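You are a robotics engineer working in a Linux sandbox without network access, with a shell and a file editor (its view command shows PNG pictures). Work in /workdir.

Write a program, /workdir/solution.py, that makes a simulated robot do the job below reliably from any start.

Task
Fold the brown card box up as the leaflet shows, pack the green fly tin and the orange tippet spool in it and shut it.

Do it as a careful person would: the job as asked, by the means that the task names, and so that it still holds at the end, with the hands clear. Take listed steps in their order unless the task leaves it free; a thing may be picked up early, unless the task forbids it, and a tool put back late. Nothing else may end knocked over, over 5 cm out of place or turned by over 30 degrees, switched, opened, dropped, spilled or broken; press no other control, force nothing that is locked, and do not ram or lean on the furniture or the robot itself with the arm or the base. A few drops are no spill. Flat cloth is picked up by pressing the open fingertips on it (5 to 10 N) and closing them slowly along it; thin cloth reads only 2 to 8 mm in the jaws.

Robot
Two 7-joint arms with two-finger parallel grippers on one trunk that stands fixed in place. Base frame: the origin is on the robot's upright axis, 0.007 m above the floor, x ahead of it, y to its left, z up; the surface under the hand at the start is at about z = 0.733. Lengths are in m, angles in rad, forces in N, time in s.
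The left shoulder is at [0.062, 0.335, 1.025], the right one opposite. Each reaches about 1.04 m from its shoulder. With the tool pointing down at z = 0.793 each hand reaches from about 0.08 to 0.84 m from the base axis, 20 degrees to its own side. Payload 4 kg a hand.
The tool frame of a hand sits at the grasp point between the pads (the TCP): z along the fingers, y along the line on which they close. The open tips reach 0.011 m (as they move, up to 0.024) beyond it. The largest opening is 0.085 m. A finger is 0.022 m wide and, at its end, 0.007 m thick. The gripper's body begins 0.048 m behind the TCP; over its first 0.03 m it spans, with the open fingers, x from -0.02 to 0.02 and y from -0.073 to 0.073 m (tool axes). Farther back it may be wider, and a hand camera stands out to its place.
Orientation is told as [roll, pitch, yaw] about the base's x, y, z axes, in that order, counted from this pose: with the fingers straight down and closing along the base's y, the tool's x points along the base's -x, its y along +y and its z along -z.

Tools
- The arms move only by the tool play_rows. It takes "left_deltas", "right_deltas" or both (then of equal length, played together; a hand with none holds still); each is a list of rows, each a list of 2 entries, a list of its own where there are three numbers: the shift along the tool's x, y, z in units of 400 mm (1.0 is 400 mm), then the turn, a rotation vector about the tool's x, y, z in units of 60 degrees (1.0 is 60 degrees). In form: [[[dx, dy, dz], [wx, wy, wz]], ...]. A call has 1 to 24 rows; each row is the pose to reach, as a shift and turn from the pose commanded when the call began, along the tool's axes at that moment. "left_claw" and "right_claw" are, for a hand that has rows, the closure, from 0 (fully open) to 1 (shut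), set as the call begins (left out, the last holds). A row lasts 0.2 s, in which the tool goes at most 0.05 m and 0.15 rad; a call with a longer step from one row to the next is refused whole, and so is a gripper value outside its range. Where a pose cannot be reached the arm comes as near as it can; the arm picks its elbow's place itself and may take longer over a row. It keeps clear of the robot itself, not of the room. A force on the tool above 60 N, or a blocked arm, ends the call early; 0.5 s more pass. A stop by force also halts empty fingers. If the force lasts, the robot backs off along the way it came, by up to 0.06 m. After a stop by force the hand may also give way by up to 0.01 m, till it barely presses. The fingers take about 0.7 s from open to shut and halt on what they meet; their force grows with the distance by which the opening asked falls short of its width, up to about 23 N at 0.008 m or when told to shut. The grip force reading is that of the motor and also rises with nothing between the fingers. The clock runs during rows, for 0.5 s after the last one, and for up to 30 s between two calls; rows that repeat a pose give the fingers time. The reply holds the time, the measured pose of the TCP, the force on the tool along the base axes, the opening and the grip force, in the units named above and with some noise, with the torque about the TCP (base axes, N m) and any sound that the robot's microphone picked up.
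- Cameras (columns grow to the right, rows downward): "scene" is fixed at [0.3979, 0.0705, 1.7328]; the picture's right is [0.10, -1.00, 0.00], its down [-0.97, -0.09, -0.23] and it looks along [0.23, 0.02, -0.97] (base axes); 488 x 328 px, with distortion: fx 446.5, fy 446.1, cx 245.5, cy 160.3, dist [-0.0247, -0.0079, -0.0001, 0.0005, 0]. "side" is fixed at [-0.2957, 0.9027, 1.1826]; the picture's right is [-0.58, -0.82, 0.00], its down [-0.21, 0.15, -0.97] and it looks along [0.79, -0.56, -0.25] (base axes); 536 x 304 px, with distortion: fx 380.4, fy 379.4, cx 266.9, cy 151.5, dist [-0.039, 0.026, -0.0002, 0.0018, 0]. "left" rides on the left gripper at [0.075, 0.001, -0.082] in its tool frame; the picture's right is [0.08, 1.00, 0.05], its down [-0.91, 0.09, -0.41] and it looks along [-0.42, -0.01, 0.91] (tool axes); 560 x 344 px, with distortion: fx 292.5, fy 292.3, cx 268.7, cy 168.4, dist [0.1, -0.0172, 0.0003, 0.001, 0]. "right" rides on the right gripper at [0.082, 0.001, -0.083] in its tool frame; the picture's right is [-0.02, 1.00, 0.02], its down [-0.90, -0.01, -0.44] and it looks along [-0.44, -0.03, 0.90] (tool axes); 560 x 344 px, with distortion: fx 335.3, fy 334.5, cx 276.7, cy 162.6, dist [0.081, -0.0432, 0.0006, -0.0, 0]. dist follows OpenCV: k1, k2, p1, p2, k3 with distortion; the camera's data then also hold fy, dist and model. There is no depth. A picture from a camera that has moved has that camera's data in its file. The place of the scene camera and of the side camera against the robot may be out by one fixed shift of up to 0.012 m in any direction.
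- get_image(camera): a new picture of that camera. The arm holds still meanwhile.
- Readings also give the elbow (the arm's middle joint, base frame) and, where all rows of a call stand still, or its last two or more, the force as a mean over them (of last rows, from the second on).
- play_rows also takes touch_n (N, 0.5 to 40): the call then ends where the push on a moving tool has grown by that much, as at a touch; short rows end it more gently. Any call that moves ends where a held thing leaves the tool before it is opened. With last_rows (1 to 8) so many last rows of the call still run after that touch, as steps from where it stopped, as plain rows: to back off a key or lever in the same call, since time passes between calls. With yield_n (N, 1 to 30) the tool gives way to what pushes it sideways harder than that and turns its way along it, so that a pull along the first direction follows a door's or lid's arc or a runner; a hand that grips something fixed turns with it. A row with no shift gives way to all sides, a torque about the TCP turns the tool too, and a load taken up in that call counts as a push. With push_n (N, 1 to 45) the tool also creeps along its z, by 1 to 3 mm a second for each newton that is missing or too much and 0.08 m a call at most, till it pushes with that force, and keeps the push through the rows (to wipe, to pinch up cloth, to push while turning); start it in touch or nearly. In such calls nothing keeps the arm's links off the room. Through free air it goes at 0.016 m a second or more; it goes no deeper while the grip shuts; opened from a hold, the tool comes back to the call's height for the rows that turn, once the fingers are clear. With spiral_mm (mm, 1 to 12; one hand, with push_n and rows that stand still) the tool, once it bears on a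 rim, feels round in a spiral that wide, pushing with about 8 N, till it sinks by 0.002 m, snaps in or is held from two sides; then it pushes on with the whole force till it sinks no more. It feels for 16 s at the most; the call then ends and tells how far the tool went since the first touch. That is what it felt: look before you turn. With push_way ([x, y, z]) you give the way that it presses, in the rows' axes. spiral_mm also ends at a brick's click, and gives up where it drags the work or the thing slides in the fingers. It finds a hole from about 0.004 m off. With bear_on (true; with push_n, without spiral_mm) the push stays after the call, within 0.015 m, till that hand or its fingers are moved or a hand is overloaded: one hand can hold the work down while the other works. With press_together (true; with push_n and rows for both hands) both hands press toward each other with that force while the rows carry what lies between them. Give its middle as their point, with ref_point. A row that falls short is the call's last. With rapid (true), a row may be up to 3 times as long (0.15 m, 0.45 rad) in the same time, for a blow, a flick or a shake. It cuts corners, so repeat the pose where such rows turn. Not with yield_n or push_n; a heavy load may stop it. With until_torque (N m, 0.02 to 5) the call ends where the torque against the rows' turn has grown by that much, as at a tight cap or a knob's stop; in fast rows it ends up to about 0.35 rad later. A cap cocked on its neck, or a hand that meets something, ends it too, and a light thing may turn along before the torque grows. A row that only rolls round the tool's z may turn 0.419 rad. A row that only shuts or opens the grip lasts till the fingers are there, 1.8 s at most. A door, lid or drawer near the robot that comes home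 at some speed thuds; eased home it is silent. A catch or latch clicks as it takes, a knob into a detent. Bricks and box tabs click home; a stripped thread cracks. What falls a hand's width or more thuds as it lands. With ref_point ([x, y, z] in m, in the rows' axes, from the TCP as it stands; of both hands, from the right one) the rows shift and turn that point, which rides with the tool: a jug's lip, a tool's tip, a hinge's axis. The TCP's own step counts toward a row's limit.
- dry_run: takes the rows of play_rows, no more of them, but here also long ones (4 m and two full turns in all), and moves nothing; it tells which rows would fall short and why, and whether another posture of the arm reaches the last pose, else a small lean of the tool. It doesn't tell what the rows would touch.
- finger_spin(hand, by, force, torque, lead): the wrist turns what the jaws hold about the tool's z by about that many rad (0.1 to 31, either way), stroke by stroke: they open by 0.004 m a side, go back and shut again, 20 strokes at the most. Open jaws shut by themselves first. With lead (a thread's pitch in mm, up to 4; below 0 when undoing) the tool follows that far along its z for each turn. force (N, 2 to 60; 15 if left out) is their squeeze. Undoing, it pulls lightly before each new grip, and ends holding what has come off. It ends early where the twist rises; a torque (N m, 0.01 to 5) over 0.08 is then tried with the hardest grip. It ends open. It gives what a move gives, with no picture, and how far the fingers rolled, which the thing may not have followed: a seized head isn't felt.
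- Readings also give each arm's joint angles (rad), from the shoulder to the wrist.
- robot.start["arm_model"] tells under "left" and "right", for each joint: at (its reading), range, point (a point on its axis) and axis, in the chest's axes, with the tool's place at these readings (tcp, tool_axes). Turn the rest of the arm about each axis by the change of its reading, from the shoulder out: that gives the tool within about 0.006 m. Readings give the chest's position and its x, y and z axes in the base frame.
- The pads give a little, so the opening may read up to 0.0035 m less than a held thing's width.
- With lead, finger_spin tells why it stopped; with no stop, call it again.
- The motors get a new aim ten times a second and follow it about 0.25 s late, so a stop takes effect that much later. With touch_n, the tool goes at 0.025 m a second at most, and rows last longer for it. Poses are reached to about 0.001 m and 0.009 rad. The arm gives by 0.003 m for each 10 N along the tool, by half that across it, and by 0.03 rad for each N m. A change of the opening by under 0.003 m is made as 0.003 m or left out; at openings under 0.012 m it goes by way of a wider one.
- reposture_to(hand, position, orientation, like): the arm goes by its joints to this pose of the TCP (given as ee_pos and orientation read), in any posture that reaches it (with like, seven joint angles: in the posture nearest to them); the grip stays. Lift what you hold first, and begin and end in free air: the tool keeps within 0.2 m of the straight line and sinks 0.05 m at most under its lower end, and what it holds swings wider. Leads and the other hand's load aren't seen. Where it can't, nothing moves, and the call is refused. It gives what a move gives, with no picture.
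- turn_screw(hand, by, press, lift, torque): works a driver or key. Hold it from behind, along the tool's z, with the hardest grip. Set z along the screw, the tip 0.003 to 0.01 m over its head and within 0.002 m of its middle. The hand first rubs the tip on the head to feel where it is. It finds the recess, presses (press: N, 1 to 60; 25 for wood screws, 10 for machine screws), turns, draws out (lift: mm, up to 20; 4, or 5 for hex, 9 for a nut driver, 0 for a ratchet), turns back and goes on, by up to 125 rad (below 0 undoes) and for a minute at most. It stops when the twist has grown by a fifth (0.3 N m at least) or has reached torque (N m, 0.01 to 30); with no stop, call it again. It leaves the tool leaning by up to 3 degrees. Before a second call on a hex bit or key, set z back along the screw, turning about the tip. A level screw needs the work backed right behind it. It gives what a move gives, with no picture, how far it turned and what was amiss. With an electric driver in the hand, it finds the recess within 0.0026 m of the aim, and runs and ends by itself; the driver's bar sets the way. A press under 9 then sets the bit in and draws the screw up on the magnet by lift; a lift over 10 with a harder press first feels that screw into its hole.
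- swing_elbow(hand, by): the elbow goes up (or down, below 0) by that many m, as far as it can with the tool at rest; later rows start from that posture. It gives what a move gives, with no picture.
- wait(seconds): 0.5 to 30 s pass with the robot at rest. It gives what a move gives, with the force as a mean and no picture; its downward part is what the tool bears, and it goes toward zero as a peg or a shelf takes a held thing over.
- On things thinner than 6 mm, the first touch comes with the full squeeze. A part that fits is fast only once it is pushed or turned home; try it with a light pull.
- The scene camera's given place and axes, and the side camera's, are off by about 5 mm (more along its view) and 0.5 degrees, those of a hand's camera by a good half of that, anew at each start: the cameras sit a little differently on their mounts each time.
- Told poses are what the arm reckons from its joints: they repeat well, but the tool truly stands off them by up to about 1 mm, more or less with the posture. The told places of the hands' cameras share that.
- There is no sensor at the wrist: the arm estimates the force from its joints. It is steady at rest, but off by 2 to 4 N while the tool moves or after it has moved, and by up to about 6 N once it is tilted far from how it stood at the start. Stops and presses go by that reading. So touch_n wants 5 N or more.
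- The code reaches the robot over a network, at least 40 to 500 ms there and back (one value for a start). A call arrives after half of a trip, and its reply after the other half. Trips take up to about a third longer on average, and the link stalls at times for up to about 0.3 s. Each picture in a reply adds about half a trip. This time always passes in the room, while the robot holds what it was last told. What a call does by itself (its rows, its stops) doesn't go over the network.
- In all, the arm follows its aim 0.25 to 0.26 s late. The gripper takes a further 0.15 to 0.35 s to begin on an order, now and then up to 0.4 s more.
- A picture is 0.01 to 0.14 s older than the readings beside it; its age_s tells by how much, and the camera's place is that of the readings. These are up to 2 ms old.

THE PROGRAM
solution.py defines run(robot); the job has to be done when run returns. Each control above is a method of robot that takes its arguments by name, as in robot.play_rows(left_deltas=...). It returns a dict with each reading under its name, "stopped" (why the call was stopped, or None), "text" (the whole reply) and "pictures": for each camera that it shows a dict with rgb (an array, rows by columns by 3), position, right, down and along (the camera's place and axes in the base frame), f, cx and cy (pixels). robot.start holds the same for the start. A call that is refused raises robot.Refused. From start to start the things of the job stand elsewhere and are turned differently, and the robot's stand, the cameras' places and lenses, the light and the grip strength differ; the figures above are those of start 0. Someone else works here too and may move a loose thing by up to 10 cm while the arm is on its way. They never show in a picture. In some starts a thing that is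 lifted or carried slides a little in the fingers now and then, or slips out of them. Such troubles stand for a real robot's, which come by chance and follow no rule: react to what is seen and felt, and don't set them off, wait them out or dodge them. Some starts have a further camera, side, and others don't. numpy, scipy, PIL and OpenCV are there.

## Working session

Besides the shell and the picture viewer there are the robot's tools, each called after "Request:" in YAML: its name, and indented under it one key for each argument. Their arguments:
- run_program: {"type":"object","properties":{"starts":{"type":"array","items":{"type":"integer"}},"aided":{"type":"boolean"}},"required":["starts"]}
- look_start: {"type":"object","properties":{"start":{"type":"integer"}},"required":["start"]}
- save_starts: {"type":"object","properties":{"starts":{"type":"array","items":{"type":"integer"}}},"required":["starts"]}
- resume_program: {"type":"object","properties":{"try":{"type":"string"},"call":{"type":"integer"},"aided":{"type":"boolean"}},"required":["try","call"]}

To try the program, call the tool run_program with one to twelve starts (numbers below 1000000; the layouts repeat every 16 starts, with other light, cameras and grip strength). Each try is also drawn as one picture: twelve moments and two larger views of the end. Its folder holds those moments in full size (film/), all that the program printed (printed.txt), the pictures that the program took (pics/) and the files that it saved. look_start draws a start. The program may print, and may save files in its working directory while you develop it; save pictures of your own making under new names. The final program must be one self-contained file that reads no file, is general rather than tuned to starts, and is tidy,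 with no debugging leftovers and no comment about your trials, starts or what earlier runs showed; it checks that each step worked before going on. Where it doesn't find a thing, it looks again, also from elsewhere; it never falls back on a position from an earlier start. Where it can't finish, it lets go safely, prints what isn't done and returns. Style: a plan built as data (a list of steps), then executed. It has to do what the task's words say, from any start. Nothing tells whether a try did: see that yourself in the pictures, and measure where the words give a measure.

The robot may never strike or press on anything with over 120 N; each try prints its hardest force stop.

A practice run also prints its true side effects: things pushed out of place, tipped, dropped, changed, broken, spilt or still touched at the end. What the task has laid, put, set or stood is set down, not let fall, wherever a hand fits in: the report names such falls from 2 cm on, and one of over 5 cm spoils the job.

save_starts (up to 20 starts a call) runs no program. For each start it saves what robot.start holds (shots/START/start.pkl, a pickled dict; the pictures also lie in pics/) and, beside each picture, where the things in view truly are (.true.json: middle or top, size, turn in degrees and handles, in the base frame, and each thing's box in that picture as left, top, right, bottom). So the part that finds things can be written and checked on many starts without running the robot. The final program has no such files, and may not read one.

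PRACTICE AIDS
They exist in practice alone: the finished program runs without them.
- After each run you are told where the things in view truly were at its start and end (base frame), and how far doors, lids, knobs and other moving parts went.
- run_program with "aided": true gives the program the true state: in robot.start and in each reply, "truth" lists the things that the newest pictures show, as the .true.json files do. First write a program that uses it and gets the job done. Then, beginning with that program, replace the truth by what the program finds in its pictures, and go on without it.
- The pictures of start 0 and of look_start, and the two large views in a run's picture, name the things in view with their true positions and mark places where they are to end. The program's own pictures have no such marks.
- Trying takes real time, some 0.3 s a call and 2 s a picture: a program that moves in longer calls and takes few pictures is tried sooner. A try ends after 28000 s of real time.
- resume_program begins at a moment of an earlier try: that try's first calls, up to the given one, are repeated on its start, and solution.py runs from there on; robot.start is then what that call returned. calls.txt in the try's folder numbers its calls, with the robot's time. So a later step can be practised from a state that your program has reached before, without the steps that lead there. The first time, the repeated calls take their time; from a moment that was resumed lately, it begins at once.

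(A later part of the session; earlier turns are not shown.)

View /tmp/m.png

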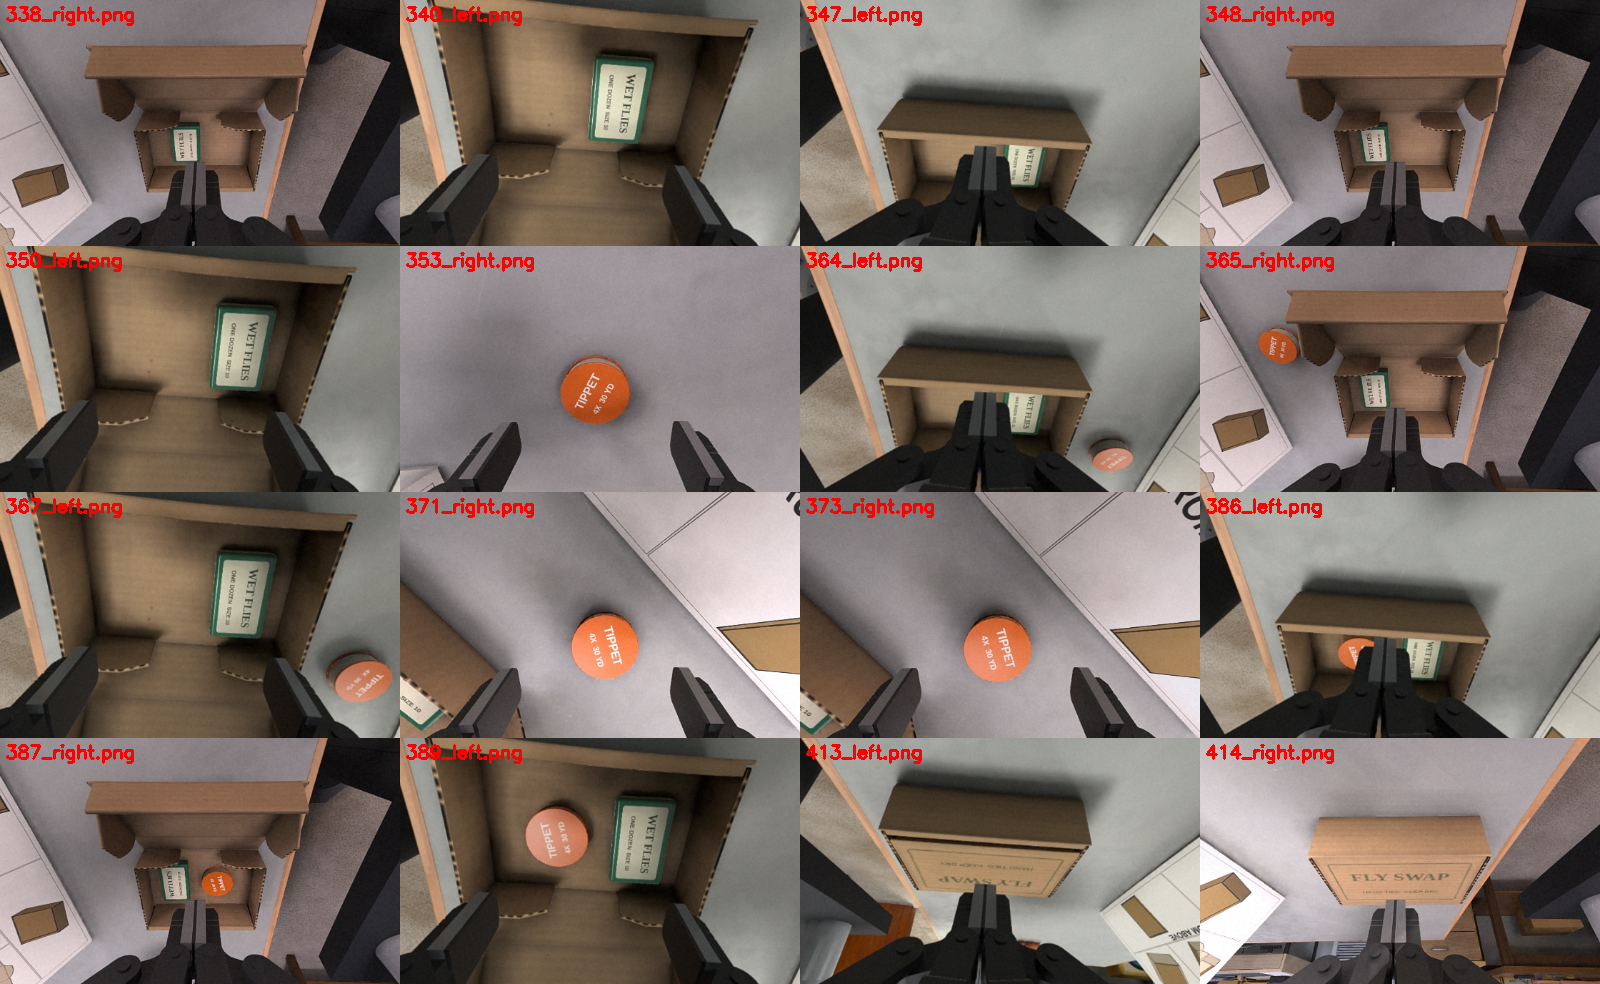

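Request:
run_program:
  starts: [52,53,56,57,58,59,60,61,62,300007,450016,720015]

```text
start 52: the program ran to its end; ended at 588 s after 345 calls; force stops 0; side effects: none; picture: runs/061_start52/film.png
truly, at the start (base frame, m): brown card box middle [0.522, 0.113, 0.74], turned 176.0 degrees; green fly tin middle [0.516, 0.496, 0.747], turned -11.0 degrees; brown card box inside top [0.522, 0.111, 0.742], turned 176.0 degrees; orange tippet spool middle [0.675, -0.141, 0.746], turned -40.0 degrees; brown card box lid middle [0.51, -0.065, 0.74], turned to -0.0 degrees (shut 90.0, open 0.0); brown card box lid flap middle [0.504, -0.146, 0.74], turned to -0.0 degrees (shut 90.0, open 0.0); brown card box left lid wing middle [0.616, -0.075, 0.74], turned to 0.0 degrees (shut 90.0, open 0.0); brown card box back wall middle [0.516, 0.022, 0.74], turned to -0.0 degrees (shut 90.0, open 0.0); brown card box right lid wing middle [0.403, -0.06, 0.74], turned to 0.0 degrees (shut 90.0, open 0.0); brown card box left back ear middle [0.634, 0.015, 0.74], turned to 0.0 degrees (shut 90.0, open 0.0); brown card box right back ear middle [0.397, 0.031, 0.74], turned to 0.0 degrees (shut 90.0, open 0.0); brown card box left side middle [0.641, 0.105, 0.74], turned to -0.0 degrees (shut 90.0, open 0.0); brown card box inner wall middle [0.532, 0.266, 0.74], turned to -0.0 degrees (shut 90.0, open 0.0); brown card box right side middle [0.403, 0.121, 0.74], turned to -0.0 degrees (shut 90.0, open 0.0); brown card box wall top middle [0.53, 0.235, 0.74], turned to -0.0 degrees (shut 90.0, open 0.0); brown card box right front ear middle [0.409, 0.211, 0.74], turned to -0.0 degrees (shut 90.0, open 0.0)
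truly, at the end (base frame, m): brown card box middle [0.502, 0.14, 0.74], turned -177.0 degrees; green fly tin middle [0.547, 0.14, 0.75], turned -86.0 degrees; brown card box inside top [0.502, 0.139, 0.742], turned -177.0 degrees; orange tippet spool middle [0.474, 0.136, 0.749], turned -43.0 degrees; brown card box wall top middle [0.498, 0.201, 0.795], turned to 94.0 degrees (shut 90.0, open 0.0); brown card box front wall middle [0.498, 0.204, 0.768], turned to 89.5 degrees (shut 90.0, open 0.0); brown card box lid flap middle [0.499, 0.193, 0.774], turned to 88.0 degrees (shut 90.0, open 0.0); brown card box back wall middle [0.505, 0.075, 0.768], turned to 87.7 degrees (shut 90.0, open 0.0); brown card box inner wall middle [0.499, 0.197, 0.768], turned to 85.2 degrees (shut 90.0, open 0.0); brown card box right front ear middle [0.436, 0.198, 0.768], turned to 89.6 degrees (shut 90.0, open 0.0); brown card box left front ear middle [0.56, 0.204, 0.768], turned to 89.6 degrees (shut 90.0, open 0.0); brown card box right back ear middle [0.443, 0.076, 0.768], turned to 89.5 degrees (shut 90.0, open 0.0); brown card box left back ear middle [0.567, 0.083, 0.768], turned to 89.5 degrees (shut 90.0, open 0.0); brown card box lid middle [0.502, 0.133, 0.796], turned to 91.7 degrees (shut 90.0, open 0.0); brown card box left lid wing middle [0.587, 0.141, 0.776], turned to 95.4 degrees (shut 90.0, open 0.0); brown card box right lid wing middle [0.416, 0.132, 0.776], turned to 92.1 degrees (shut 90.0, open 0.0)
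truly, parts that move: brown card box lid turns from 90 (shut) to 0 (open) degrees: -0 at the start, -0.2 to 91.7 on the way, 91.7 at the end; brown card box lid flap turns from 90 (shut) to 0 (open) degrees: -0 at the start, -0 to 114.6 on the way, 88 at the end; brown card box left lid wing turns from 90 (shut) to 0 (open) degrees: 0 at the start, 0 to 164.6 on the way, 95.4 at the end; brown card box back wall turns from 90 (shut) to 0 (open) degrees: -0 at the start, -0.1 to 90.5 on the way, 87.7 at the end; brown card box right lid wing turns from 90 (shut) to 0 (open) degrees: 0 at the start, 0 to 162.1 on the way, 92.1 at the end; brown card box left back ear turns from 90 (shut) to 0 (open) degrees: 0 at the start, -29.6 to 150 on the way, 89.5 at the end; brown card box right back ear turns from 90 (shut) to 0 (open) degrees: 0 at the start, -31.5 to 151.7 on the way, 89.5 at the end; brown card box left side turns from 90 (shut) to 0 (open) degrees: -0 at the start, -0 to 147.3 on the way, 90 at the end
The box is folded, packed and shut.

start 53: the program ran to its end; ended at 654 s after 352 calls; force stops 0; side effects: none; picture: runs/061_start53/film.png
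truly, at the start (base frame, m): brown card box middle [0.547, -0.087, 0.748], turned 157.0 degrees; green fly tin middle [0.64, 0.277, 0.754], turned 83.0 degrees; brown card box inside top [0.547, -0.089, 0.749], turned 157.0 degrees; orange tippet spool middle [0.57, -0.399, 0.754], turned -111.0 degrees; brown card box right front ear middle [0.472, 0.042, 0.748], turned to -0.0 degrees (shut 90.0, open 0.0); brown card box inner wall middle [0.607, 0.054, 0.748], turned to -0.0 degrees (shut 90.0, open 0.0); brown card box wall top middle [0.595, 0.026, 0.748], turned to -0.0 degrees (shut 90.0, open 0.0); brown card box front wall middle [0.583, -0.002, 0.748], turned to -0.0 degrees (shut 90.0, open 0.0); brown card box lid flap middle [0.447, -0.327, 0.748], turned to -0.0 degrees (shut 90.0, open 0.0); brown card box lid middle [0.479, -0.252, 0.748], turned to -0.0 degrees (shut 90.0, open 0.0); brown card box right side middle [0.437, -0.041, 0.748], turned to -0.0 degrees (shut 90.0, open 0.0); brown card box right lid wing middle [0.379, -0.213, 0.748], turned to 0.0 degrees (shut 90.0, open 0.0); brown card box left lid wing middle [0.576, -0.296, 0.748], turned to 0.0 degrees (shut 90.0, open 0.0); brown card box back wall middle [0.512, -0.172, 0.748], turned to -0.0 degrees (shut 90.0, open 0.0); brown card box left front ear middle [0.692, -0.05, 0.748], turned to -0.0 degrees (shut 90.0, open 0.0); brown card box right back ear middle [0.403, -0.124, 0.748], turned to 0.0 degrees (shut 90.0, open 0.0)
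truly, at the end (base frame, m): brown card box middle [0.503, 0.032, 0.748], turned -178.0 degrees; green fly tin middle [0.549, 0.029, 0.757], turned 93.0 degrees; brown card box inside top [0.503, 0.031, 0.749], turned -178.0 degrees; orange tippet spool middle [0.476, 0.027, 0.757], turned -111.0 degrees; brown card box wall top middle [0.501, 0.093, 0.803], turned to 94.0 degrees (shut 90.0, open 0.0); brown card box lid flap middle [0.501, 0.085, 0.782], turned to 88.3 degrees (shut 90.0, open 0.0); brown card box front wall middle [0.501, 0.097, 0.776], turned to 89.5 degrees (shut 90.0, open 0.0); brown card box back wall middle [0.505, -0.033, 0.776], turned to 87.6 degrees (shut 90.0, open 0.0); brown card box inner wall middle [0.501, 0.09, 0.775], turned to 85.3 degrees (shut 90.0, open 0.0); brown card box left front ear middle [0.563, 0.096, 0.776], turned to 89.6 degrees (shut 90.0, open 0.0); brown card box right back ear middle [0.443, -0.031, 0.776], turned to 89.5 degrees (shut 90.0, open 0.0); brown card box lid middle [0.503, 0.025, 0.804], turned to 91.3 degrees (shut 90.0, open 0.0); brown card box right front ear middle [0.438, 0.091, 0.776], turned to 89.6 degrees (shut 90.0, open 0.0); brown card box left back ear middle [0.567, -0.026, 0.776], turned to 89.5 degrees (shut 90.0, open 0.0); brown card box right lid wing middle [0.418, 0.025, 0.784], turned to 93.9 degrees (shut 90.0, open 0.0); brown card box left lid wing middle [0.588, 0.032, 0.784], turned to 94.4 degrees (shut 90.0, open 0.0)
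truly, parts that move: brown card box right front ear turns from 90 (shut) to 0 (open) degrees: -0 at the start, -25.4 to 153.7 on the way, 89.6 at the end; brown card box inner wall turns from 90 (shut) to 0 (open) degrees: -0 at the start, -0 to 109.2 on the way, 85.3 at the end; brown card box wall top turns from 90 (shut) to 0 (open) degrees: -0 at the start, -2 to 97.1 on the way, 94 at the end; brown card box front wall turns from 90 (shut) to 0 (open) degrees: -0 at the start, -0 to 91.5 on the way, 89.5 at the end; brown card box lid flap turns from 90 (shut) to 0 (open) degrees: -0 at the start, -0 to 114 on the way, 88.3 at the end; brown card box lid turns from 90 (shut) to 0 (open) degrees: -0 at the start, -0.1 to 91.3 on the way, 91.3 at the end; brown card box right side turns from 90 (shut) to 0 (open) degrees: -0 at the start, -0 to 145.4 on the way, 89.8 at the end; brown card box right lid wing turns from 90 (shut) to 0 (open) degrees: 0 at the start, 0 to 161 on the way, 93.9 at the end
The box is folded, packed and shut.

start 56: the program ran to its end; ended at 718 s after 374 calls; force stops 0; side effects: none; picture: runs/061_start56/film.png
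truly, at the start (base frame, m): brown card box middle [0.552, -0.052, 0.738], turned 157.0 degrees; green fly tin middle [0.703, 0.244, 0.745], turned 77.0 degrees; brown card box inside top [0.552, -0.053, 0.74], turned 157.0 degrees; orange tippet spool middle [0.583, -0.398, 0.745], turned -118.0 degrees; brown card box right front ear middle [0.479, 0.078, 0.738], turned to -0.0 degrees (shut 90.0, open 0.0); brown card box lid flap middle [0.449, -0.29, 0.738], turned to -0.0 degrees (shut 90.0, open 0.0); brown card box inner wall middle [0.613, 0.089, 0.738], turned to 0.0 degrees (shut 90.0, open 0.0); brown card box wall top middle [0.601, 0.061, 0.738], turned to -0.0 degrees (shut 90.0, open 0.0); brown card box lid middle [0.481, -0.215, 0.738], turned to -0.0 degrees (shut 90.0, open 0.0); brown card box left lid wing middle [0.579, -0.261, 0.738], turned to 0.0 degrees (shut 90.0, open 0.0); brown card box front wall middle [0.589, 0.032, 0.738], turned to -0.0 degrees (shut 90.0, open 0.0); brown card box right side middle [0.443, -0.004, 0.738], turned to -0.0 degrees (shut 90.0, open 0.0); brown card box right lid wing middle [0.382, -0.175, 0.738], turned to 0.0 degrees (shut 90.0, open 0.0); brown card box back wall middle [0.516, -0.136, 0.738], turned to -0.0 degrees (shut 90.0, open 0.0); brown card box left back ear middle [0.626, -0.182, 0.738], turned to 0.0 degrees (shut 90.0, open 0.0); brown card box left front ear middle [0.698, -0.017, 0.738], turned to -0.0 degrees (shut 90.0, open 0.0)
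truly, at the end (base frame, m): brown card box middle [0.525, -0.053, 0.738], turned 179.0 degrees; green fly tin middle [0.572, -0.059, 0.748], turned 91.0 degrees; brown card box inside top [0.525, -0.055, 0.74], turned 179.0 degrees; orange tippet spool middle [0.497, -0.056, 0.748], turned -118.0 degrees; brown card box wall top middle [0.526, 0.008, 0.793], turned to 89.9 degrees (shut 90.0, open 0.0); brown card box front wall middle [0.526, 0.011, 0.766], turned to 89.5 degrees (shut 90.0, open 0.0); brown card box lid flap middle [0.526, 0.0, 0.772], turned to 88.2 degrees (shut 90.0, open 0.0); brown card box back wall middle [0.524, -0.118, 0.766], turned to 87.7 degrees (shut 90.0, open 0.0); brown card box inner wall middle [0.526, 0.004, 0.766], turned to 89.4 degrees (shut 90.0, open 0.0); brown card box right front ear middle [0.463, 0.009, 0.766], turned to 89.6 degrees (shut 90.0, open 0.0); brown card box left front ear middle [0.588, 0.007, 0.766], turned to 89.6 degrees (shut 90.0, open 0.0); brown card box right back ear middle [0.462, -0.113, 0.766], turned to 89.4 degrees (shut 90.0, open 0.0); brown card box lid middle [0.525, -0.06, 0.794], turned to 91.5 degrees (shut 90.0, open 0.0); brown card box left back ear middle [0.586, -0.115, 0.766], turned to 89.5 degrees (shut 90.0, open 0.0); brown card box left lid wing middle [0.61, -0.058, 0.774], turned to 95.8 degrees (shut 90.0, open 0.0); brown card box right lid wing middle [0.439, -0.056, 0.774], turned to 94.0 degrees (shut 90.0, open 0.0)
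truly, parts that move: brown card box right front ear turns from 90 (shut) to 0 (open) degrees: -0 at the start, -10.7 to 153.9 on the way, 89.6 at the end; brown card box lid flap turns from 90 (shut) to 0 (open) degrees: -0 at the start, -0 to 115.1 on the way, 88.2 at the end; brown card box inner wall turns from 90 (shut) to 0 (open) degrees: 0 at the start, 0 to 108.9 on the way, 89.4 at the end; brown card box wall top turns from 90 (shut) to 0 (open) degrees: -0 at the start, -0.7 to 97.2 on the way, 89.9 at the end; brown card box lid turns from 90 (shut) to 0 (open) degrees: -0 at the start, -0.1 to 91.5 on the way, 91.5 at the end; brown card box left lid wing turns from 90 (shut) to 0 (open) degrees: 0 at the start, 0 to 165.1 on the way, 95.8 at the end; brown card box front wall turns from 90 (shut) to 0 (open) degrees: -0 at the start, -0 to 91.8 on the way, 89.5 at the end; brown card box right side turns from 90 (shut) to 0 (open) degrees: -0 at the start, -0 to 139.8 on the way, 89.2 at the end
The box is folded, packed and shut.

start 57: the program ran to its end; ended at 661 s after 385 calls; force stops 0; side effects: none; picture: runs/061_start57/film.png
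truly, at the start (base frame, m): brown card box middle [0.493, -0.05, 0.745], turned -166.0 degrees; green fly tin middle [0.67, 0.271, 0.751], turned 158.0 degrees; brown card box inside top [0.493, -0.052, 0.747], turned -166.0 degrees; orange tippet spool middle [0.591, -0.373, 0.752], turned -91.0 degrees; brown card box right lid wing middle [0.432, -0.252, 0.745], turned to 0.0 degrees (shut 90.0, open 0.0); brown card box inner wall middle [0.457, 0.098, 0.745], turned to 0.0 degrees (shut 90.0, open 0.0); brown card box wall top middle [0.464, 0.069, 0.745], turned to -0.0 degrees (shut 90.0, open 0.0); brown card box front wall middle [0.471, 0.039, 0.745], turned to -0.0 degrees (shut 90.0, open 0.0); brown card box lid flap middle [0.555, -0.303, 0.745], turned to -0.0 degrees (shut 90.0, open 0.0); brown card box lid middle [0.535, -0.224, 0.745], turned to -0.0 degrees (shut 90.0, open 0.0); brown card box right back ear middle [0.399, -0.166, 0.745], turned to 0.0 degrees (shut 90.0, open 0.0); brown card box right front ear middle [0.356, 0.009, 0.745], turned to -0.0 degrees (shut 90.0, open 0.0); brown card box left front ear middle [0.587, 0.065, 0.745], turned to -0.0 degrees (shut 90.0, open 0.0); brown card box back wall middle [0.515, -0.14, 0.745], turned to -0.0 degrees (shut 90.0, open 0.0); brown card box right side middle [0.377, -0.079, 0.745], turned to -0.0 degrees (shut 90.0, open 0.0); brown card box left lid wing middle [0.64, -0.201, 0.745], turned to 0.0 degrees (shut 90.0, open 0.0)
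truly, at the end (base frame, m): brown card box middle [0.502, 0.041, 0.745], turned -179.0 degrees; green fly tin middle [0.544, 0.037, 0.754], turned -88.0 degrees; brown card box inside top [0.502, 0.039, 0.747], turned -179.0 degrees; orange tippet spool middle [0.475, 0.038, 0.755], turned -96.0 degrees; brown card box wall top middle [0.501, 0.102, 0.8], turned to 93.9 degrees (shut 90.0, open 0.0); brown card box back wall middle [0.503, -0.024, 0.773], turned to 87.6 degrees (shut 90.0, open 0.0); brown card box front wall middle [0.501, 0.105, 0.773], turned to 89.5 degrees (shut 90.0, open 0.0); brown card box lid flap middle [0.501, 0.094, 0.779], turned to 88.3 degrees (shut 90.0, open 0.0); brown card box inner wall middle [0.501, 0.098, 0.773], turned to 85.4 degrees (shut 90.0, open 0.0); brown card box right front ear middle [0.439, 0.101, 0.773], turned to 89.6 degrees (shut 90.0, open 0.0); brown card box left back ear middle [0.565, -0.019, 0.773], turned to 89.5 degrees (shut 90.0, open 0.0); brown card box lid middle [0.502, 0.034, 0.801], turned to 91.4 degrees (shut 90.0, open 0.0); brown card box right back ear middle [0.441, -0.021, 0.773], turned to 89.5 degrees (shut 90.0, open 0.0); brown card box left front ear middle [0.563, 0.103, 0.773], turned to 89.6 degrees (shut 90.0, open 0.0); brown card box left lid wing middle [0.587, 0.039, 0.781], turned to 96.5 degrees (shut 90.0, open 0.0); brown card box right lid wing middle [0.417, 0.036, 0.781], turned to 93.6 degrees (shut 90.0, open 0.0)
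truly, parts that move: brown card box right lid wing turns from 90 (shut) to 0 (open) degrees: 0 at the start, 0 to 166.6 on the way, 93.6 at the end; brown card box inner wall turns from 90 (shut) to 0 (open) degrees: 0 at the start, 0 to 108.5 on the way, 85.4 at the end; brown card box wall top turns from 90 (shut) to 0 (open) degrees: -0 at the start, -0 to 97.3 on the way, 93.9 at the end; brown card box front wall turns from 90 (shut) to 0 (open) degrees: -0 at the start, -0 to 91.6 on the way, 89.5 at the end; brown card box lid flap turns from 90 (shut) to 0 (open) degrees: -0 at the start, -0 to 109.5 on the way, 88.3 at the end; brown card box lid turns from 90 (shut) to 0 (open) degrees: -0 at the start, -0.2 to 91.4 on the way, 91.4 at the end; brown card box right back ear turns from 90 (shut) to 0 (open) degrees: 0 at the start, -27.9 to 150.3 on the way, 89.5 at the end; brown card box right front ear turns from 90 (shut) to 0 (open) degrees: -0 at the start, -27.9 to 151.5 on the way, 89.6 at the end
The box is folded, packed and shut.

start 58: the program ran to its end; ended at 642 s after 364 calls; force stops 0; side effects: none; picture: runs/061_start58/film.png
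truly, at the start (base frame, m): brown card box middle [0.519, 0.074, 0.735], turned 176.0 degrees; green fly tin middle [0.593, 0.405, 0.741], turned -45.0 degrees; brown card box inside top [0.519, 0.072, 0.736], turned 176.0 degrees; orange tippet spool middle [0.659, -0.314, 0.741], turned -74.0 degrees; brown card box lid middle [0.506, -0.104, 0.735], turned to -0.0 degrees (shut 90.0, open 0.0); brown card box lid flap middle [0.5, -0.185, 0.735], turned to -0.0 degrees (shut 90.0, open 0.0); brown card box left lid wing middle [0.613, -0.114, 0.735], turned to 0.0 degrees (shut 90.0, open 0.0); brown card box back wall middle [0.512, -0.017, 0.735], turned to -0.0 degrees (shut 90.0, open 0.0); brown card box right lid wing middle [0.399, -0.099, 0.735], turned to 0.0 degrees (shut 90.0, open 0.0); brown card box left back ear middle [0.631, -0.024, 0.735], turned to 0.0 degrees (shut 90.0, open 0.0); brown card box right back ear middle [0.394, -0.007, 0.735], turned to 0.0 degrees (shut 90.0, open 0.0); brown card box left side middle [0.638, 0.066, 0.735], turned to -0.0 degrees (shut 90.0, open 0.0); brown card box inner wall middle [0.53, 0.227, 0.735], turned to -0.0 degrees (shut 90.0, open 0.0); brown card box right side middle [0.4, 0.083, 0.735], turned to -0.0 degrees (shut 90.0, open 0.0); brown card box wall top middle [0.528, 0.197, 0.735], turned to -0.0 degrees (shut 90.0, open 0.0); brown card box right front ear middle [0.407, 0.173, 0.735], turned to -0.0 degrees (shut 90.0, open 0.0)
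truly, at the end (base frame, m): brown card box middle [0.507, 0.041, 0.735], turned -170.0 degrees; green fly tin middle [0.551, 0.044, 0.744], turned -79.0 degrees; brown card box inside top [0.508, 0.039, 0.736], turned -170.0 degrees; orange tippet spool middle [0.481, 0.033, 0.744], turned -75.0 degrees; brown card box wall top middle [0.497, 0.101, 0.79], turned to 94.0 degrees (shut 90.0, open 0.0); brown card box front wall middle [0.497, 0.104, 0.762], turned to 89.5 degrees (shut 90.0, open 0.0); brown card box lid flap middle [0.499, 0.093, 0.768], turned to 87.8 degrees (shut 90.0, open 0.0); brown card box back wall middle [0.518, -0.023, 0.762], turned to 87.7 degrees (shut 90.0, open 0.0); brown card box inner wall middle [0.498, 0.097, 0.762], turned to 85.3 degrees (shut 90.0, open 0.0); brown card box right front ear middle [0.436, 0.091, 0.762], turned to 89.6 degrees (shut 90.0, open 0.0); brown card box left front ear middle [0.558, 0.111, 0.762], turned to 89.6 degrees (shut 90.0, open 0.0); brown card box left back ear middle [0.579, -0.009, 0.762], turned to 89.5 degrees (shut 90.0, open 0.0); brown card box right back ear middle [0.456, -0.03, 0.762], turned to 89.5 degrees (shut 90.0, open 0.0); brown card box lid middle [0.509, 0.034, 0.79], turned to 91.9 degrees (shut 90.0, open 0.0); brown card box left lid wing middle [0.591, 0.051, 0.77], turned to 98.4 degrees (shut 90.0, open 0.0); brown card box right lid wing middle [0.423, 0.022, 0.77], turned to 91.5 degrees (shut 90.0, open 0.0)
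truly, parts that move: brown card box lid turns from 90 (shut) to 0 (open) degrees: -0 at the start, -0.1 to 91.9 on the way, 91.9 at the end; brown card box lid flap turns from 90 (shut) to 0 (open) degrees: -0 at the start, -0 to 114.3 on the way, 87.8 at the end; brown card box left lid wing turns from 90 (shut) to 0 (open) degrees: 0 at the start, 0 to 167.9 on the way, 98.4 at the end; brown card box back wall turns from 90 (shut) to 0 (open) degrees: -0 at the start, -0.1 to 90.5 on the way, 87.7 at the end; brown card box right lid wing turns from 90 (shut) to 0 (open) degrees: 0 at the start, 0 to 159.4 on the way, 91.5 at the end; brown card box left back ear turns from 90 (shut) to 0 (open) degrees: 0 at the start, -27.9 to 149.9 on the way, 89.5 at the end; brown card box right back ear turns from 90 (shut) to 0 (open) degrees: 0 at the start, -29 to 154.1 on the way, 89.5 at the end; brown card box left side turns from 90 (shut) to 0 (open) degrees: -0 at the start, -0 to 146.8 on the way, 90 at the end
The box is folded, packed and shut.

start 59: the program ran to its end; ended at 718 s after 350 calls; force stops 0; side effects: none; picture: runs/061_start59/film.png
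truly, at the start (base frame, m): brown card box middle [0.584, 0.055, 0.741], turned 164.0 degrees; green fly tin middle [0.674, 0.374, 0.748], turned 170.0 degrees; brown card box inside top [0.584, 0.054, 0.743], turned 164.0 degrees; orange tippet spool middle [0.676, -0.225, 0.748], turned -125.0 degrees; brown card box right lid wing middle [0.432, -0.089, 0.741], turned to 0.0 degrees (shut 90.0, open 0.0); brown card box lid flap middle [0.513, -0.195, 0.741], turned to -0.0 degrees (shut 90.0, open 0.0); brown card box lid middle [0.535, -0.116, 0.741], turned to -0.0 degrees (shut 90.0, open 0.0); brown card box right front ear middle [0.495, 0.175, 0.741], turned to -0.0 degrees (shut 90.0, open 0.0); brown card box right back ear middle [0.445, 0.001, 0.741], turned to 0.0 degrees (shut 90.0, open 0.0); brown card box back wall middle [0.559, -0.033, 0.741], turned to -0.0 degrees (shut 90.0, open 0.0); brown card box inner wall middle [0.626, 0.203, 0.741], turned to -0.0 degrees (shut 90.0, open 0.0); brown card box left lid wing middle [0.638, -0.148, 0.741], turned to 0.0 degrees (shut 90.0, open 0.0); brown card box wall top middle [0.618, 0.173, 0.741], turned to -0.0 degrees (shut 90.0, open 0.0); brown card box right side middle [0.47, 0.088, 0.741], turned to -0.0 degrees (shut 90.0, open 0.0); brown card box front wall middle [0.61, 0.144, 0.741], turned to -0.0 degrees (shut 90.0, open 0.0); brown card box left back ear middle [0.674, -0.064, 0.741], turned to 0.0 degrees (shut 90.0, open 0.0)
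truly, at the end (base frame, m): brown card box middle [0.546, 0.073, 0.741], turned 179.0 degrees; green fly tin middle [0.591, 0.069, 0.751], turned -90.0 degrees; brown card box inside top [0.545, 0.072, 0.743], turned 179.0 degrees; orange tippet spool middle [0.518, 0.071, 0.751], turned -125.0 degrees; brown card box wall top middle [0.547, 0.134, 0.797], turned to 89.9 degrees (shut 90.0, open 0.0); brown card box lid flap middle [0.547, 0.126, 0.775], turned to 88.3 degrees (shut 90.0, open 0.0); brown card box front wall middle [0.547, 0.138, 0.769], turned to 89.5 degrees (shut 90.0, open 0.0); brown card box back wall middle [0.544, 0.008, 0.769], turned to 87.6 degrees (shut 90.0, open 0.0); brown card box inner wall middle [0.547, 0.131, 0.769], turned to 89.3 degrees (shut 90.0, open 0.0); brown card box right front ear middle [0.485, 0.136, 0.769], turned to 89.6 degrees (shut 90.0, open 0.0); brown card box left front ear middle [0.609, 0.133, 0.769], turned to 89.6 degrees (shut 90.0, open 0.0); brown card box right back ear middle [0.482, 0.014, 0.769], turned to 89.5 degrees (shut 90.0, open 0.0); brown card box lid middle [0.545, 0.066, 0.797], turned to 91.4 degrees (shut 90.0, open 0.0); brown card box left back ear middle [0.606, 0.011, 0.769], turned to 89.5 degrees (shut 90.0, open 0.0); brown card box right lid wing middle [0.46, 0.072, 0.777], turned to 93.8 degrees (shut 90.0, open 0.0); brown card box left lid wing middle [0.631, 0.068, 0.777], turned to 93.9 degrees (shut 90.0, open 0.0)
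truly, parts that move: brown card box right lid wing turns from 90 (shut) to 0 (open) degrees: 0 at the start, 0 to 161.1 on the way, 93.8 at the end; brown card box lid flap turns from 90 (shut) to 0 (open) degrees: -0 at the start, -0 to 114.1 on the way, 88.3 at the end; brown card box lid turns from 90 (shut) to 0 (open) degrees: -0 at the start, -0.1 to 91.4 on the way, 91.4 at the end; brown card box right front ear turns from 90 (shut) to 0 (open) degrees: -0 at the start, -27.6 to 151.4 on the way, 89.6 at the end; brown card box right back ear turns from 90 (shut) to 0 (open) degrees: 0 at the start, -27.6 to 154.1 on the way, 89.5 at the end; brown card box back wall turns from 90 (shut) to 0 (open) degrees: -0 at the start, -0.1 to 90.5 on the way, 87.6 at the end; brown card box inner wall turns from 90 (shut) to 0 (open) degrees: -0 at the start, -0 to 109.2 on the way, 89.3 at the end; brown card box left lid wing turns from 90 (shut) to 0 (open) degrees: 0 at the start, 0 to 162.6 on the way, 93.9 at the end
The box is folded, packed and shut.

start 60: the program ran to its end; ended at 713 s after 343 calls; force stops 0; side effects: none; picture: runs/061_start60/film.png
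truly, at the start (base frame, m): brown card box middle [0.487, 0.263, 0.744], turned 163.0 degrees; green fly tin middle [0.521, 0.589, 0.751], turned 91.0 degrees; brown card box inside top [0.487, 0.262, 0.745], turned 163.0 degrees; orange tippet spool middle [0.611, -0.15, 0.751], turned -93.0 degrees; brown card box lid flap middle [0.412, 0.014, 0.744], turned to -0.0 degrees (shut 90.0, open 0.0); brown card box lid middle [0.436, 0.093, 0.744], turned to -0.0 degrees (shut 90.0, open 0.0); brown card box right lid wing middle [0.332, 0.12, 0.744], turned to 0.0 degrees (shut 90.0, open 0.0); brown card box left lid wing middle [0.538, 0.059, 0.744], turned to 0.0 degrees (shut 90.0, open 0.0); brown card box back wall middle [0.461, 0.175, 0.744], turned to -0.0 degrees (shut 90.0, open 0.0); brown card box right back ear middle [0.347, 0.211, 0.744], turned to 0.0 degrees (shut 90.0, open 0.0); brown card box right front ear middle [0.399, 0.384, 0.744], turned to -0.0 degrees (shut 90.0, open 0.0); brown card box inner wall middle [0.531, 0.41, 0.744], turned to 0.0 degrees (shut 90.0, open 0.0); brown card box wall top middle [0.522, 0.381, 0.744], turned to -0.0 degrees (shut 90.0, open 0.0); brown card box front wall middle [0.513, 0.351, 0.744], turned to -0.0 degrees (shut 90.0, open 0.0); brown card box left back ear middle [0.575, 0.143, 0.744], turned to 0.0 degrees (shut 90.0, open 0.0); brown card box right side middle [0.373, 0.297, 0.744], turned to -0.0 degrees (shut 90.0, open 0.0)
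truly, at the end (base frame, m): brown card box middle [0.471, 0.198, 0.744], turned 180.0 degrees; green fly tin middle [0.519, 0.194, 0.754], turned 91.0 degrees; brown card box inside top [0.471, 0.196, 0.745], turned 180.0 degrees; orange tippet spool middle [0.443, 0.194, 0.754], turned -94.0 degrees; brown card box wall top middle [0.472, 0.259, 0.799], turned to 94.7 degrees (shut 90.0, open 0.0); brown card box lid flap middle [0.472, 0.251, 0.778], turned to 88.4 degrees (shut 90.0, open 0.0); brown card box front wall middle [0.472, 0.262, 0.772], turned to 89.5 degrees (shut 90.0, open 0.0); brown card box back wall middle [0.471, 0.133, 0.772], turned to 87.6 degrees (shut 90.0, open 0.0); brown card box inner wall middle [0.472, 0.255, 0.771], turned to 84.5 degrees (shut 90.0, open 0.0); brown card box right front ear middle [0.409, 0.259, 0.771], turned to 89.6 degrees (shut 90.0, open 0.0); brown card box right back ear middle [0.408, 0.137, 0.771], turned to 89.5 degrees (shut 90.0, open 0.0); brown card box lid middle [0.471, 0.191, 0.8], turned to 91.2 degrees (shut 90.0, open 0.0); brown card box left front ear middle [0.534, 0.258, 0.771], turned to 89.6 degrees (shut 90.0, open 0.0); brown card box left back ear middle [0.533, 0.136, 0.771], turned to 89.5 degrees (shut 90.0, open 0.0); brown card box right lid wing middle [0.386, 0.195, 0.78], turned to 94.7 degrees (shut 90.0, open 0.0); brown card box left lid wing middle [0.556, 0.193, 0.78], turned to 94.8 degrees (shut 90.0, open 0.0)
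truly, parts that move: brown card box lid flap turns from 90 (shut) to 0 (open) degrees: -0 at the start, -0 to 111 on the way, 88.4 at the end; brown card box lid turns from 90 (shut) to 0 (open) degrees: -0 at the start, -0.1 to 91.2 on the way, 91.2 at the end; brown card box right lid wing turns from 90 (shut) to 0 (open) degrees: 0 at the start, 0 to 161.9 on the way, 94.7 at the end; brown card box left lid wing turns from 90 (shut) to 0 (open) degrees: 0 at the start, 0 to 162.7 on the way, 94.8 at the end; brown card box back wall turns from 90 (shut) to 0 (open) degrees: -0 at the start, -0.1 to 90.5 on the way, 87.6 at the end; brown card box right back ear turns from 90 (shut) to 0 (open) degrees: 0 at the start, -27.9 to 152.5 on the way, 89.5 at the end; brown card box right front ear turns from 90 (shut) to 0 (open) degrees: -0 at the start, -27.9 to 152.7 on the way, 89.6 at the end; brown card box inner wall turns from 90 (shut) to 0 (open) degrees: 0 at the start, -0.2 to 109 on the way, 84.5 at the end
The box is folded, packed and shut.

start 61: the program ran to its end; ended at 592 s after 348 calls; force stops 0; side effects: none; picture: runs/061_start61/film.png
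truly, at the start (base frame, m): brown card box middle [0.564, 0.126, 0.751], turned 158.0 degrees; green fly tin middle [0.681, 0.352, 0.757], turned 47.0 degrees; brown card box inside top [0.564, 0.125, 0.752], turned 158.0 degrees; orange tippet spool middle [0.593, -0.298, 0.757], turned -87.0 degrees; brown card box lid flap middle [0.467, -0.115, 0.751], turned to 0.0 degrees (shut 90.0, open 0.0); brown card box left lid wing middle [0.596, -0.082, 0.751], turned to 0.0 degrees (shut 90.0, open 0.0); brown card box lid middle [0.498, -0.039, 0.751], turned to -0.0 degrees (shut 90.0, open 0.0); brown card box right front ear middle [0.488, 0.254, 0.751], turned to -0.0 degrees (shut 90.0, open 0.0); brown card box inner wall middle [0.622, 0.268, 0.751], turned to 0.0 degrees (shut 90.0, open 0.0); brown card box wall top middle [0.61, 0.24, 0.751], turned to -0.0 degrees (shut 90.0, open 0.0); brown card box front wall middle [0.599, 0.211, 0.751], turned to -0.0 degrees (shut 90.0, open 0.0); brown card box right side middle [0.454, 0.171, 0.751], turned to -0.0 degrees (shut 90.0, open 0.0); brown card box right lid wing middle [0.397, -0.002, 0.751], turned to 0.0 degrees (shut 90.0, open 0.0); brown card box left back ear middle [0.641, -0.002, 0.751], turned to 0.0 degrees (shut 90.0, open 0.0); brown card box back wall middle [0.53, 0.041, 0.751], turned to -0.0 degrees (shut 90.0, open 0.0); brown card box right back ear middle [0.42, 0.087, 0.751], turned to 0.0 degrees (shut 90.0, open 0.0)
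truly, at the end (base frame, m): brown card box middle [0.543, 0.089, 0.751], turned 175.0 degrees; green fly tin middle [0.586, 0.08, 0.76], turned 85.0 degrees; brown card box inside top [0.543, 0.087, 0.752], turned 175.0 degrees; orange tippet spool middle [0.515, 0.089, 0.76], turned -87.0 degrees; brown card box wall top middle [0.548, 0.149, 0.806], turned to 93.9 degrees (shut 90.0, open 0.0); brown card box lid flap middle [0.548, 0.141, 0.785], turned to 88.2 degrees (shut 90.0, open 0.0); brown card box front wall middle [0.549, 0.153, 0.778], turned to 89.5 degrees (shut 90.0, open 0.0); brown card box back wall middle [0.537, 0.024, 0.778], turned to 87.7 degrees (shut 90.0, open 0.0); brown card box inner wall middle [0.548, 0.146, 0.778], turned to 85.3 degrees (shut 90.0, open 0.0); brown card box left front ear middle [0.61, 0.144, 0.778], turned to 89.6 degrees (shut 90.0, open 0.0); brown card box right front ear middle [0.486, 0.155, 0.778], turned to 89.6 degrees (shut 90.0, open 0.0); brown card box right back ear middle [0.475, 0.034, 0.778], turned to 89.5 degrees (shut 90.0, open 0.0); brown card box left back ear middle [0.599, 0.022, 0.778], turned to 89.5 degrees (shut 90.0, open 0.0); brown card box lid middle [0.542, 0.081, 0.807], turned to 91.4 degrees (shut 90.0, open 0.0); brown card box right lid wing middle [0.457, 0.093, 0.787], turned to 93.8 degrees (shut 90.0, open 0.0); brown card box left lid wing middle [0.628, 0.077, 0.787], turned to 94.4 degrees (shut 90.0, open 0.0)
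truly, parts that move: brown card box lid flap turns from 90 (shut) to 0 (open) degrees: 0 at the start, 0 to 113.2 on the way, 88.2 at the end; brown card box left lid wing turns from 90 (shut) to 0 (open) degrees: 0 at the start, 0 to 161.9 on the way, 94.4 at the end; brown card box lid turns from 90 (shut) to 0 (open) degrees: -0 at the start, -0.1 to 91.4 on the way, 91.4 at the end; brown card box right front ear turns from 90 (shut) to 0 (open) degrees: -0 at the start, -27.9 to 152.6 on the way, 89.6 at the end; brown card box inner wall turns from 90 (shut) to 0 (open) degrees: 0 at the start, 0 to 108.7 on the way, 85.3 at the end; brown card box wall top turns from 90 (shut) to 0 (open) degrees: -0 at the start, -0.4 to 97.2 on the way, 93.9 at the end; brown card box front wall turns from 90 (shut) to 0 (open) degrees: -0 at the start, -0 to 91.7 on the way, 89.5 at the end; brown card box right side turns from 90 (shut) to 0 (open) degrees: -0 at the start, -0 to 146.3 on the way, 89.8 at the end
The box is folded, packed and shut.

start 62: the program ran to its end; ended at 700 s after 343 calls; force stops 0; side effects: none; picture: runs/061_start62/film.png
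truly, at the start (base frame, m): brown card box middle [0.576, 0.211, 0.739], turned -164.0 degrees; green fly tin middle [0.634, 0.478, 0.746], turned 69.0 degrees; brown card box inside top [0.576, 0.21, 0.741], turned -164.0 degrees; orange tippet spool middle [0.693, -0.18, 0.746], turned -50.0 degrees; brown card box inner wall middle [0.533, 0.358, 0.739], turned to 0.0 degrees (shut 90.0, open 0.0); brown card box wall top middle [0.541, 0.329, 0.739], turned to -0.0 degrees (shut 90.0, open 0.0); brown card box front wall middle [0.55, 0.3, 0.739], turned to -0.0 degrees (shut 90.0, open 0.0); brown card box left front ear middle [0.665, 0.331, 0.739], turned to -0.0 degrees (shut 90.0, open 0.0); brown card box right front ear middle [0.436, 0.265, 0.739], turned to -0.0 degrees (shut 90.0, open 0.0); brown card box left side middle [0.69, 0.245, 0.739], turned to -0.0 degrees (shut 90.0, open 0.0); orange t-shirt middle [0.71, -0.509, 0.765], its own corners (two of the hem, then the upper outer ends) [[0.649, -0.388, 0.74], [0.705, -0.609, 0.739], [0.801, -0.492, 0.741], [0.743, -0.427, 0.739]], the middle of its top edge [0.79, -0.524, 0.751], 18% lying open; brown card box right side middle [0.461, 0.178, 0.739], turned to -0.0 degrees (shut 90.0, open 0.0); brown card box back wall middle [0.601, 0.123, 0.739], turned to -0.0 degrees (shut 90.0, open 0.0); brown card box left back ear middle [0.715, 0.158, 0.739], turned to 0.0 degrees (shut 90.0, open 0.0); brown card box right back ear middle [0.486, 0.092, 0.739], turned to 0.0 degrees (shut 90.0, open 0.0); folded blue t-shirt middle [0.726, -0.779, 0.768], turned -84.0 degrees
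truly, at the end (base frame, m): brown card box middle [0.536, 0.095, 0.739], turned -179.0 degrees; green fly tin middle [0.584, 0.091, 0.749], turned 91.0 degrees; brown card box inside top [0.536, 0.094, 0.741], turned -179.0 degrees; orange tippet spool middle [0.509, 0.092, 0.749], turned -50.0 degrees; brown card box wall top middle [0.536, 0.156, 0.794], turned to 94.6 degrees (shut 90.0, open 0.0); brown card box lid flap middle [0.536, 0.148, 0.774], turned to 88.7 degrees (shut 90.0, open 0.0); brown card box back wall middle [0.537, 0.03, 0.767], turned to 87.6 degrees (shut 90.0, open 0.0); brown card box front wall middle [0.536, 0.16, 0.767], turned to 89.5 degrees (shut 90.0, open 0.0); brown card box inner wall middle [0.536, 0.153, 0.767], turned to 84.7 degrees (shut 90.0, open 0.0); brown card box lid middle [0.536, 0.088, 0.796], turned to 90.9 degrees (shut 90.0, open 0.0); brown card box right front ear middle [0.474, 0.156, 0.767], turned to 89.6 degrees (shut 90.0, open 0.0); brown card box left front ear middle [0.598, 0.157, 0.767], turned to 89.6 degrees (shut 90.0, open 0.0); brown card box left back ear middle [0.599, 0.035, 0.767], turned to 89.5 degrees (shut 90.0, open 0.0); brown card box right back ear middle [0.475, 0.034, 0.767], turned to 89.5 degrees (shut 90.0, open 0.0); brown card box left lid wing middle [0.622, 0.092, 0.776], turned to 94.9 degrees (shut 90.0, open 0.0); brown card box right lid wing middle [0.45, 0.091, 0.776], turned to 92.0 degrees (shut 90.0, open 0.0)
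truly, parts that move: brown card box inner wall turns from 90 (shut) to 0 (open) degrees: 0 at the start, -0.4 to 109.1 on the way, 84.7 at the end; brown card box wall top turns from 90 (shut) to 0 (open) degrees: -0 at the start, -0.1 to 97.3 on the way, 94.6 at the end; brown card box front wall turns from 90 (shut) to 0 (open) degrees: -0 at the start, -0 to 91.7 on the way, 89.5 at the end; brown card box left front ear turns from 90 (shut) to 0 (open) degrees: -0 at the start, -27.9 to 150.1 on the way, 89.6 at the end; brown card box right front ear turns from 90 (shut) to 0 (open) degrees: -0 at the start, -23 to 151.7 on the way, 89.6 at the end; brown card box left side turns from 90 (shut) to 0 (open) degrees: -0 at the start, -0 to 146.7 on the way, 89.9 at the end; brown card box right side turns from 90 (shut) to 0 (open) degrees: -0 at the start, -0 to 144.5 on the way, 89.8 at the end; brown card box back wall turns from 90 (shut) to 0 (open) degrees: -0 at the start, -0.1 to 90.5 on the way, 87.6 at the end
The box is folded, packed and shut.

start 300007: the program ran to its end; ended at 645 s after 366 calls; force stops 0; side effects: none; picture: runs/061_start300007/film.png
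truly, at the start (base frame, m): brown card box middle [0.586, 0.046, 0.742], turned 174.0 degrees; green fly tin middle [0.646, 0.337, 0.748], turned -15.0 degrees; brown card box inside top [0.586, 0.044, 0.743], turned 174.0 degrees; orange tippet spool middle [0.69, -0.264, 0.748], turned -111.0 degrees; brown card box lid middle [0.566, -0.131, 0.742], turned to -0.0 degrees (shut 90.0, open 0.0); brown card box right lid wing middle [0.46, -0.122, 0.742], turned to 0.0 degrees (shut 90.0, open 0.0); brown card box lid flap middle [0.557, -0.213, 0.742], turned to -0.0 degrees (shut 90.0, open 0.0); brown card box back wall middle [0.576, -0.046, 0.742], turned to -0.0 degrees (shut 90.0, open 0.0); brown card box right back ear middle [0.458, -0.031, 0.742], turned to 0.0 degrees (shut 90.0, open 0.0); brown card box left lid wing middle [0.673, -0.146, 0.742], turned to 0.0 degrees (shut 90.0, open 0.0); brown card box left back ear middle [0.694, -0.057, 0.742], turned to 0.0 degrees (shut 90.0, open 0.0); brown card box right side middle [0.468, 0.059, 0.742], turned to -0.0 degrees (shut 90.0, open 0.0); brown card box right front ear middle [0.478, 0.148, 0.742], turned to -0.0 degrees (shut 90.0, open 0.0); brown card box inner wall middle [0.603, 0.198, 0.742], turned to -0.0 degrees (shut 90.0, open 0.0); brown card box wall top middle [0.6, 0.168, 0.742], turned to -0.0 degrees (shut 90.0, open 0.0); brown card box front wall middle [0.597, 0.137, 0.742], turned to -0.0 degrees (shut 90.0, open 0.0)
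truly, at the end (base frame, m): brown card box middle [0.558, 0.047, 0.742], turned 178.0 degrees; green fly tin middle [0.603, 0.042, 0.751], turned 89.0 degrees; brown card box inside top [0.558, 0.045, 0.743], turned 178.0 degrees; orange tippet spool middle [0.53, 0.046, 0.751], turned -112.0 degrees; brown card box wall top middle [0.56, 0.108, 0.797], turned to 92.7 degrees (shut 90.0, open 0.0); brown card box lid flap middle [0.56, 0.099, 0.776], turned to 88.4 degrees (shut 90.0, open 0.0); brown card box front wall middle [0.561, 0.111, 0.769], turned to 89.5 degrees (shut 90.0, open 0.0); brown card box back wall middle [0.556, -0.018, 0.769], turned to 87.6 degrees (shut 90.0, open 0.0); brown card box inner wall middle [0.56, 0.104, 0.769], turned to 86.6 degrees (shut 90.0, open 0.0); brown card box right front ear middle [0.498, 0.11, 0.769], turned to 89.6 degrees (shut 90.0, open 0.0); brown card box left front ear middle [0.623, 0.105, 0.769], turned to 89.6 degrees (shut 90.0, open 0.0); brown card box right back ear middle [0.493, -0.012, 0.769], turned to 89.5 degrees (shut 90.0, open 0.0); brown card box lid middle [0.558, 0.04, 0.798], turned to 91.3 degrees (shut 90.0, open 0.0); brown card box left back ear middle [0.618, -0.016, 0.769], turned to 89.5 degrees (shut 90.0, open 0.0); brown card box left lid wing middle [0.644, 0.04, 0.778], turned to 93.2 degrees (shut 90.0, open 0.0); brown card box right lid wing middle [0.471, 0.046, 0.778], turned to 90.6 degrees (shut 90.0, open 0.0)
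truly, parts that move: brown card box lid turns from 90 (shut) to 0 (open) degrees: -0 at the start, -0.1 to 91.3 on the way, 91.3 at the end; brown card box right lid wing turns from 90 (shut) to 0 (open) degrees: 0 at the start, 0 to 159.6 on the way, 90.6 at the end; brown card box lid flap turns from 90 (shut) to 0 (open) degrees: -0 at the start, -0 to 114.9 on the way, 88.4 at the end; brown card box back wall turns from 90 (shut) to 0 (open) degrees: -0 at the start, -0.1 to 90.5 on the way, 87.6 at the end; brown card box right back ear turns from 90 (shut) to 0 (open) degrees: 0 at the start, -12.4 to 153 on the way, 89.5 at the end; brown card box left lid wing turns from 90 (shut) to 0 (open) degrees: 0 at the start, 0 to 164.1 on the way, 93.2 at the end; brown card box left back ear turns from 90 (shut) to 0 (open) degrees: 0 at the start, -27.9 to 152.8 on the way, 89.5 at the end; brown card box right side turns from 90 (shut) to 0 (open) degrees: -0 at the start, -0 to 140.7 on the way, 89.5 at the end
The box is folded, packed and shut.

start 450016: the program ran to its end; ended at 714 s after 382 calls; force stops 0; side effects: none; picture: runs/061_start450016/film.png
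truly, at the start (base frame, m): brown card box middle [0.609, 0.14, 0.734], turned -155.0 degrees; green fly tin middle [0.65, 0.462, 0.741], turned 33.0 degrees; brown card box inside top [0.61, 0.138, 0.736], turned -155.0 degrees; orange tippet spool middle [0.711, -0.156, 0.741], turned -63.0 degrees; brown card box inner wall middle [0.543, 0.278, 0.734], turned to -0.0 degrees (shut 90.0, open 0.0); brown card box wall top middle [0.556, 0.25, 0.734], turned to -0.0 degrees (shut 90.0, open 0.0); brown card box front wall middle [0.569, 0.222, 0.734], turned to -0.0 degrees (shut 90.0, open 0.0); brown card box left front ear middle [0.678, 0.272, 0.734], turned to -0.0 degrees (shut 90.0, open 0.0); brown card box right front ear middle [0.463, 0.17, 0.734], turned to -0.0 degrees (shut 90.0, open 0.0); brown card box left side middle [0.717, 0.191, 0.734], turned to -0.0 degrees (shut 90.0, open 0.0)
truly, at the end (base frame, m): brown card box middle [0.598, -0.005, 0.734], turned -176.0 degrees; green fly tin middle [0.646, -0.007, 0.744], turned 95.0 degrees; brown card box inside top [0.598, -0.007, 0.736], turned -176.0 degrees; orange tippet spool middle [0.57, -0.011, 0.744], turned -62.0 degrees; brown card box wall top middle [0.594, 0.056, 0.789], turned to 93.5 degrees (shut 90.0, open 0.0); brown card box lid flap middle [0.595, 0.047, 0.769], turned to 88.7 degrees (shut 90.0, open 0.0); brown card box front wall middle [0.594, 0.059, 0.762], turned to 89.5 degrees (shut 90.0, open 0.0); brown card box back wall middle [0.603, -0.071, 0.762], turned to 87.6 degrees (shut 90.0, open 0.0); brown card box inner wall middle [0.595, 0.052, 0.762], turned to 85.8 degrees (shut 90.0, open 0.0); brown card box left front ear middle [0.656, 0.059, 0.762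], turned to 89.6 degrees (shut 90.0, open 0.0); brown card box right front ear middle [0.532, 0.051, 0.762], turned to 89.6 degrees (shut 90.0, open 0.0); brown card box left back ear middle [0.664, -0.062, 0.762], turned to 89.5 degrees (shut 90.0, open 0.0); brown card box lid middle [0.599, -0.013, 0.791], turned to 90.8 degrees (shut 90.0, open 0.0); brown card box right back ear middle [0.54, -0.07, 0.762], turned to 89.5 degrees (shut 90.0, open 0.0); brown card box left lid wing middle [0.684, -0.004, 0.771], turned to 95.0 degrees (shut 90.0, open 0.0); brown card box right lid wing middle [0.513, -0.015, 0.771], turned to 93.0 degrees (shut 90.0, open 0.0)
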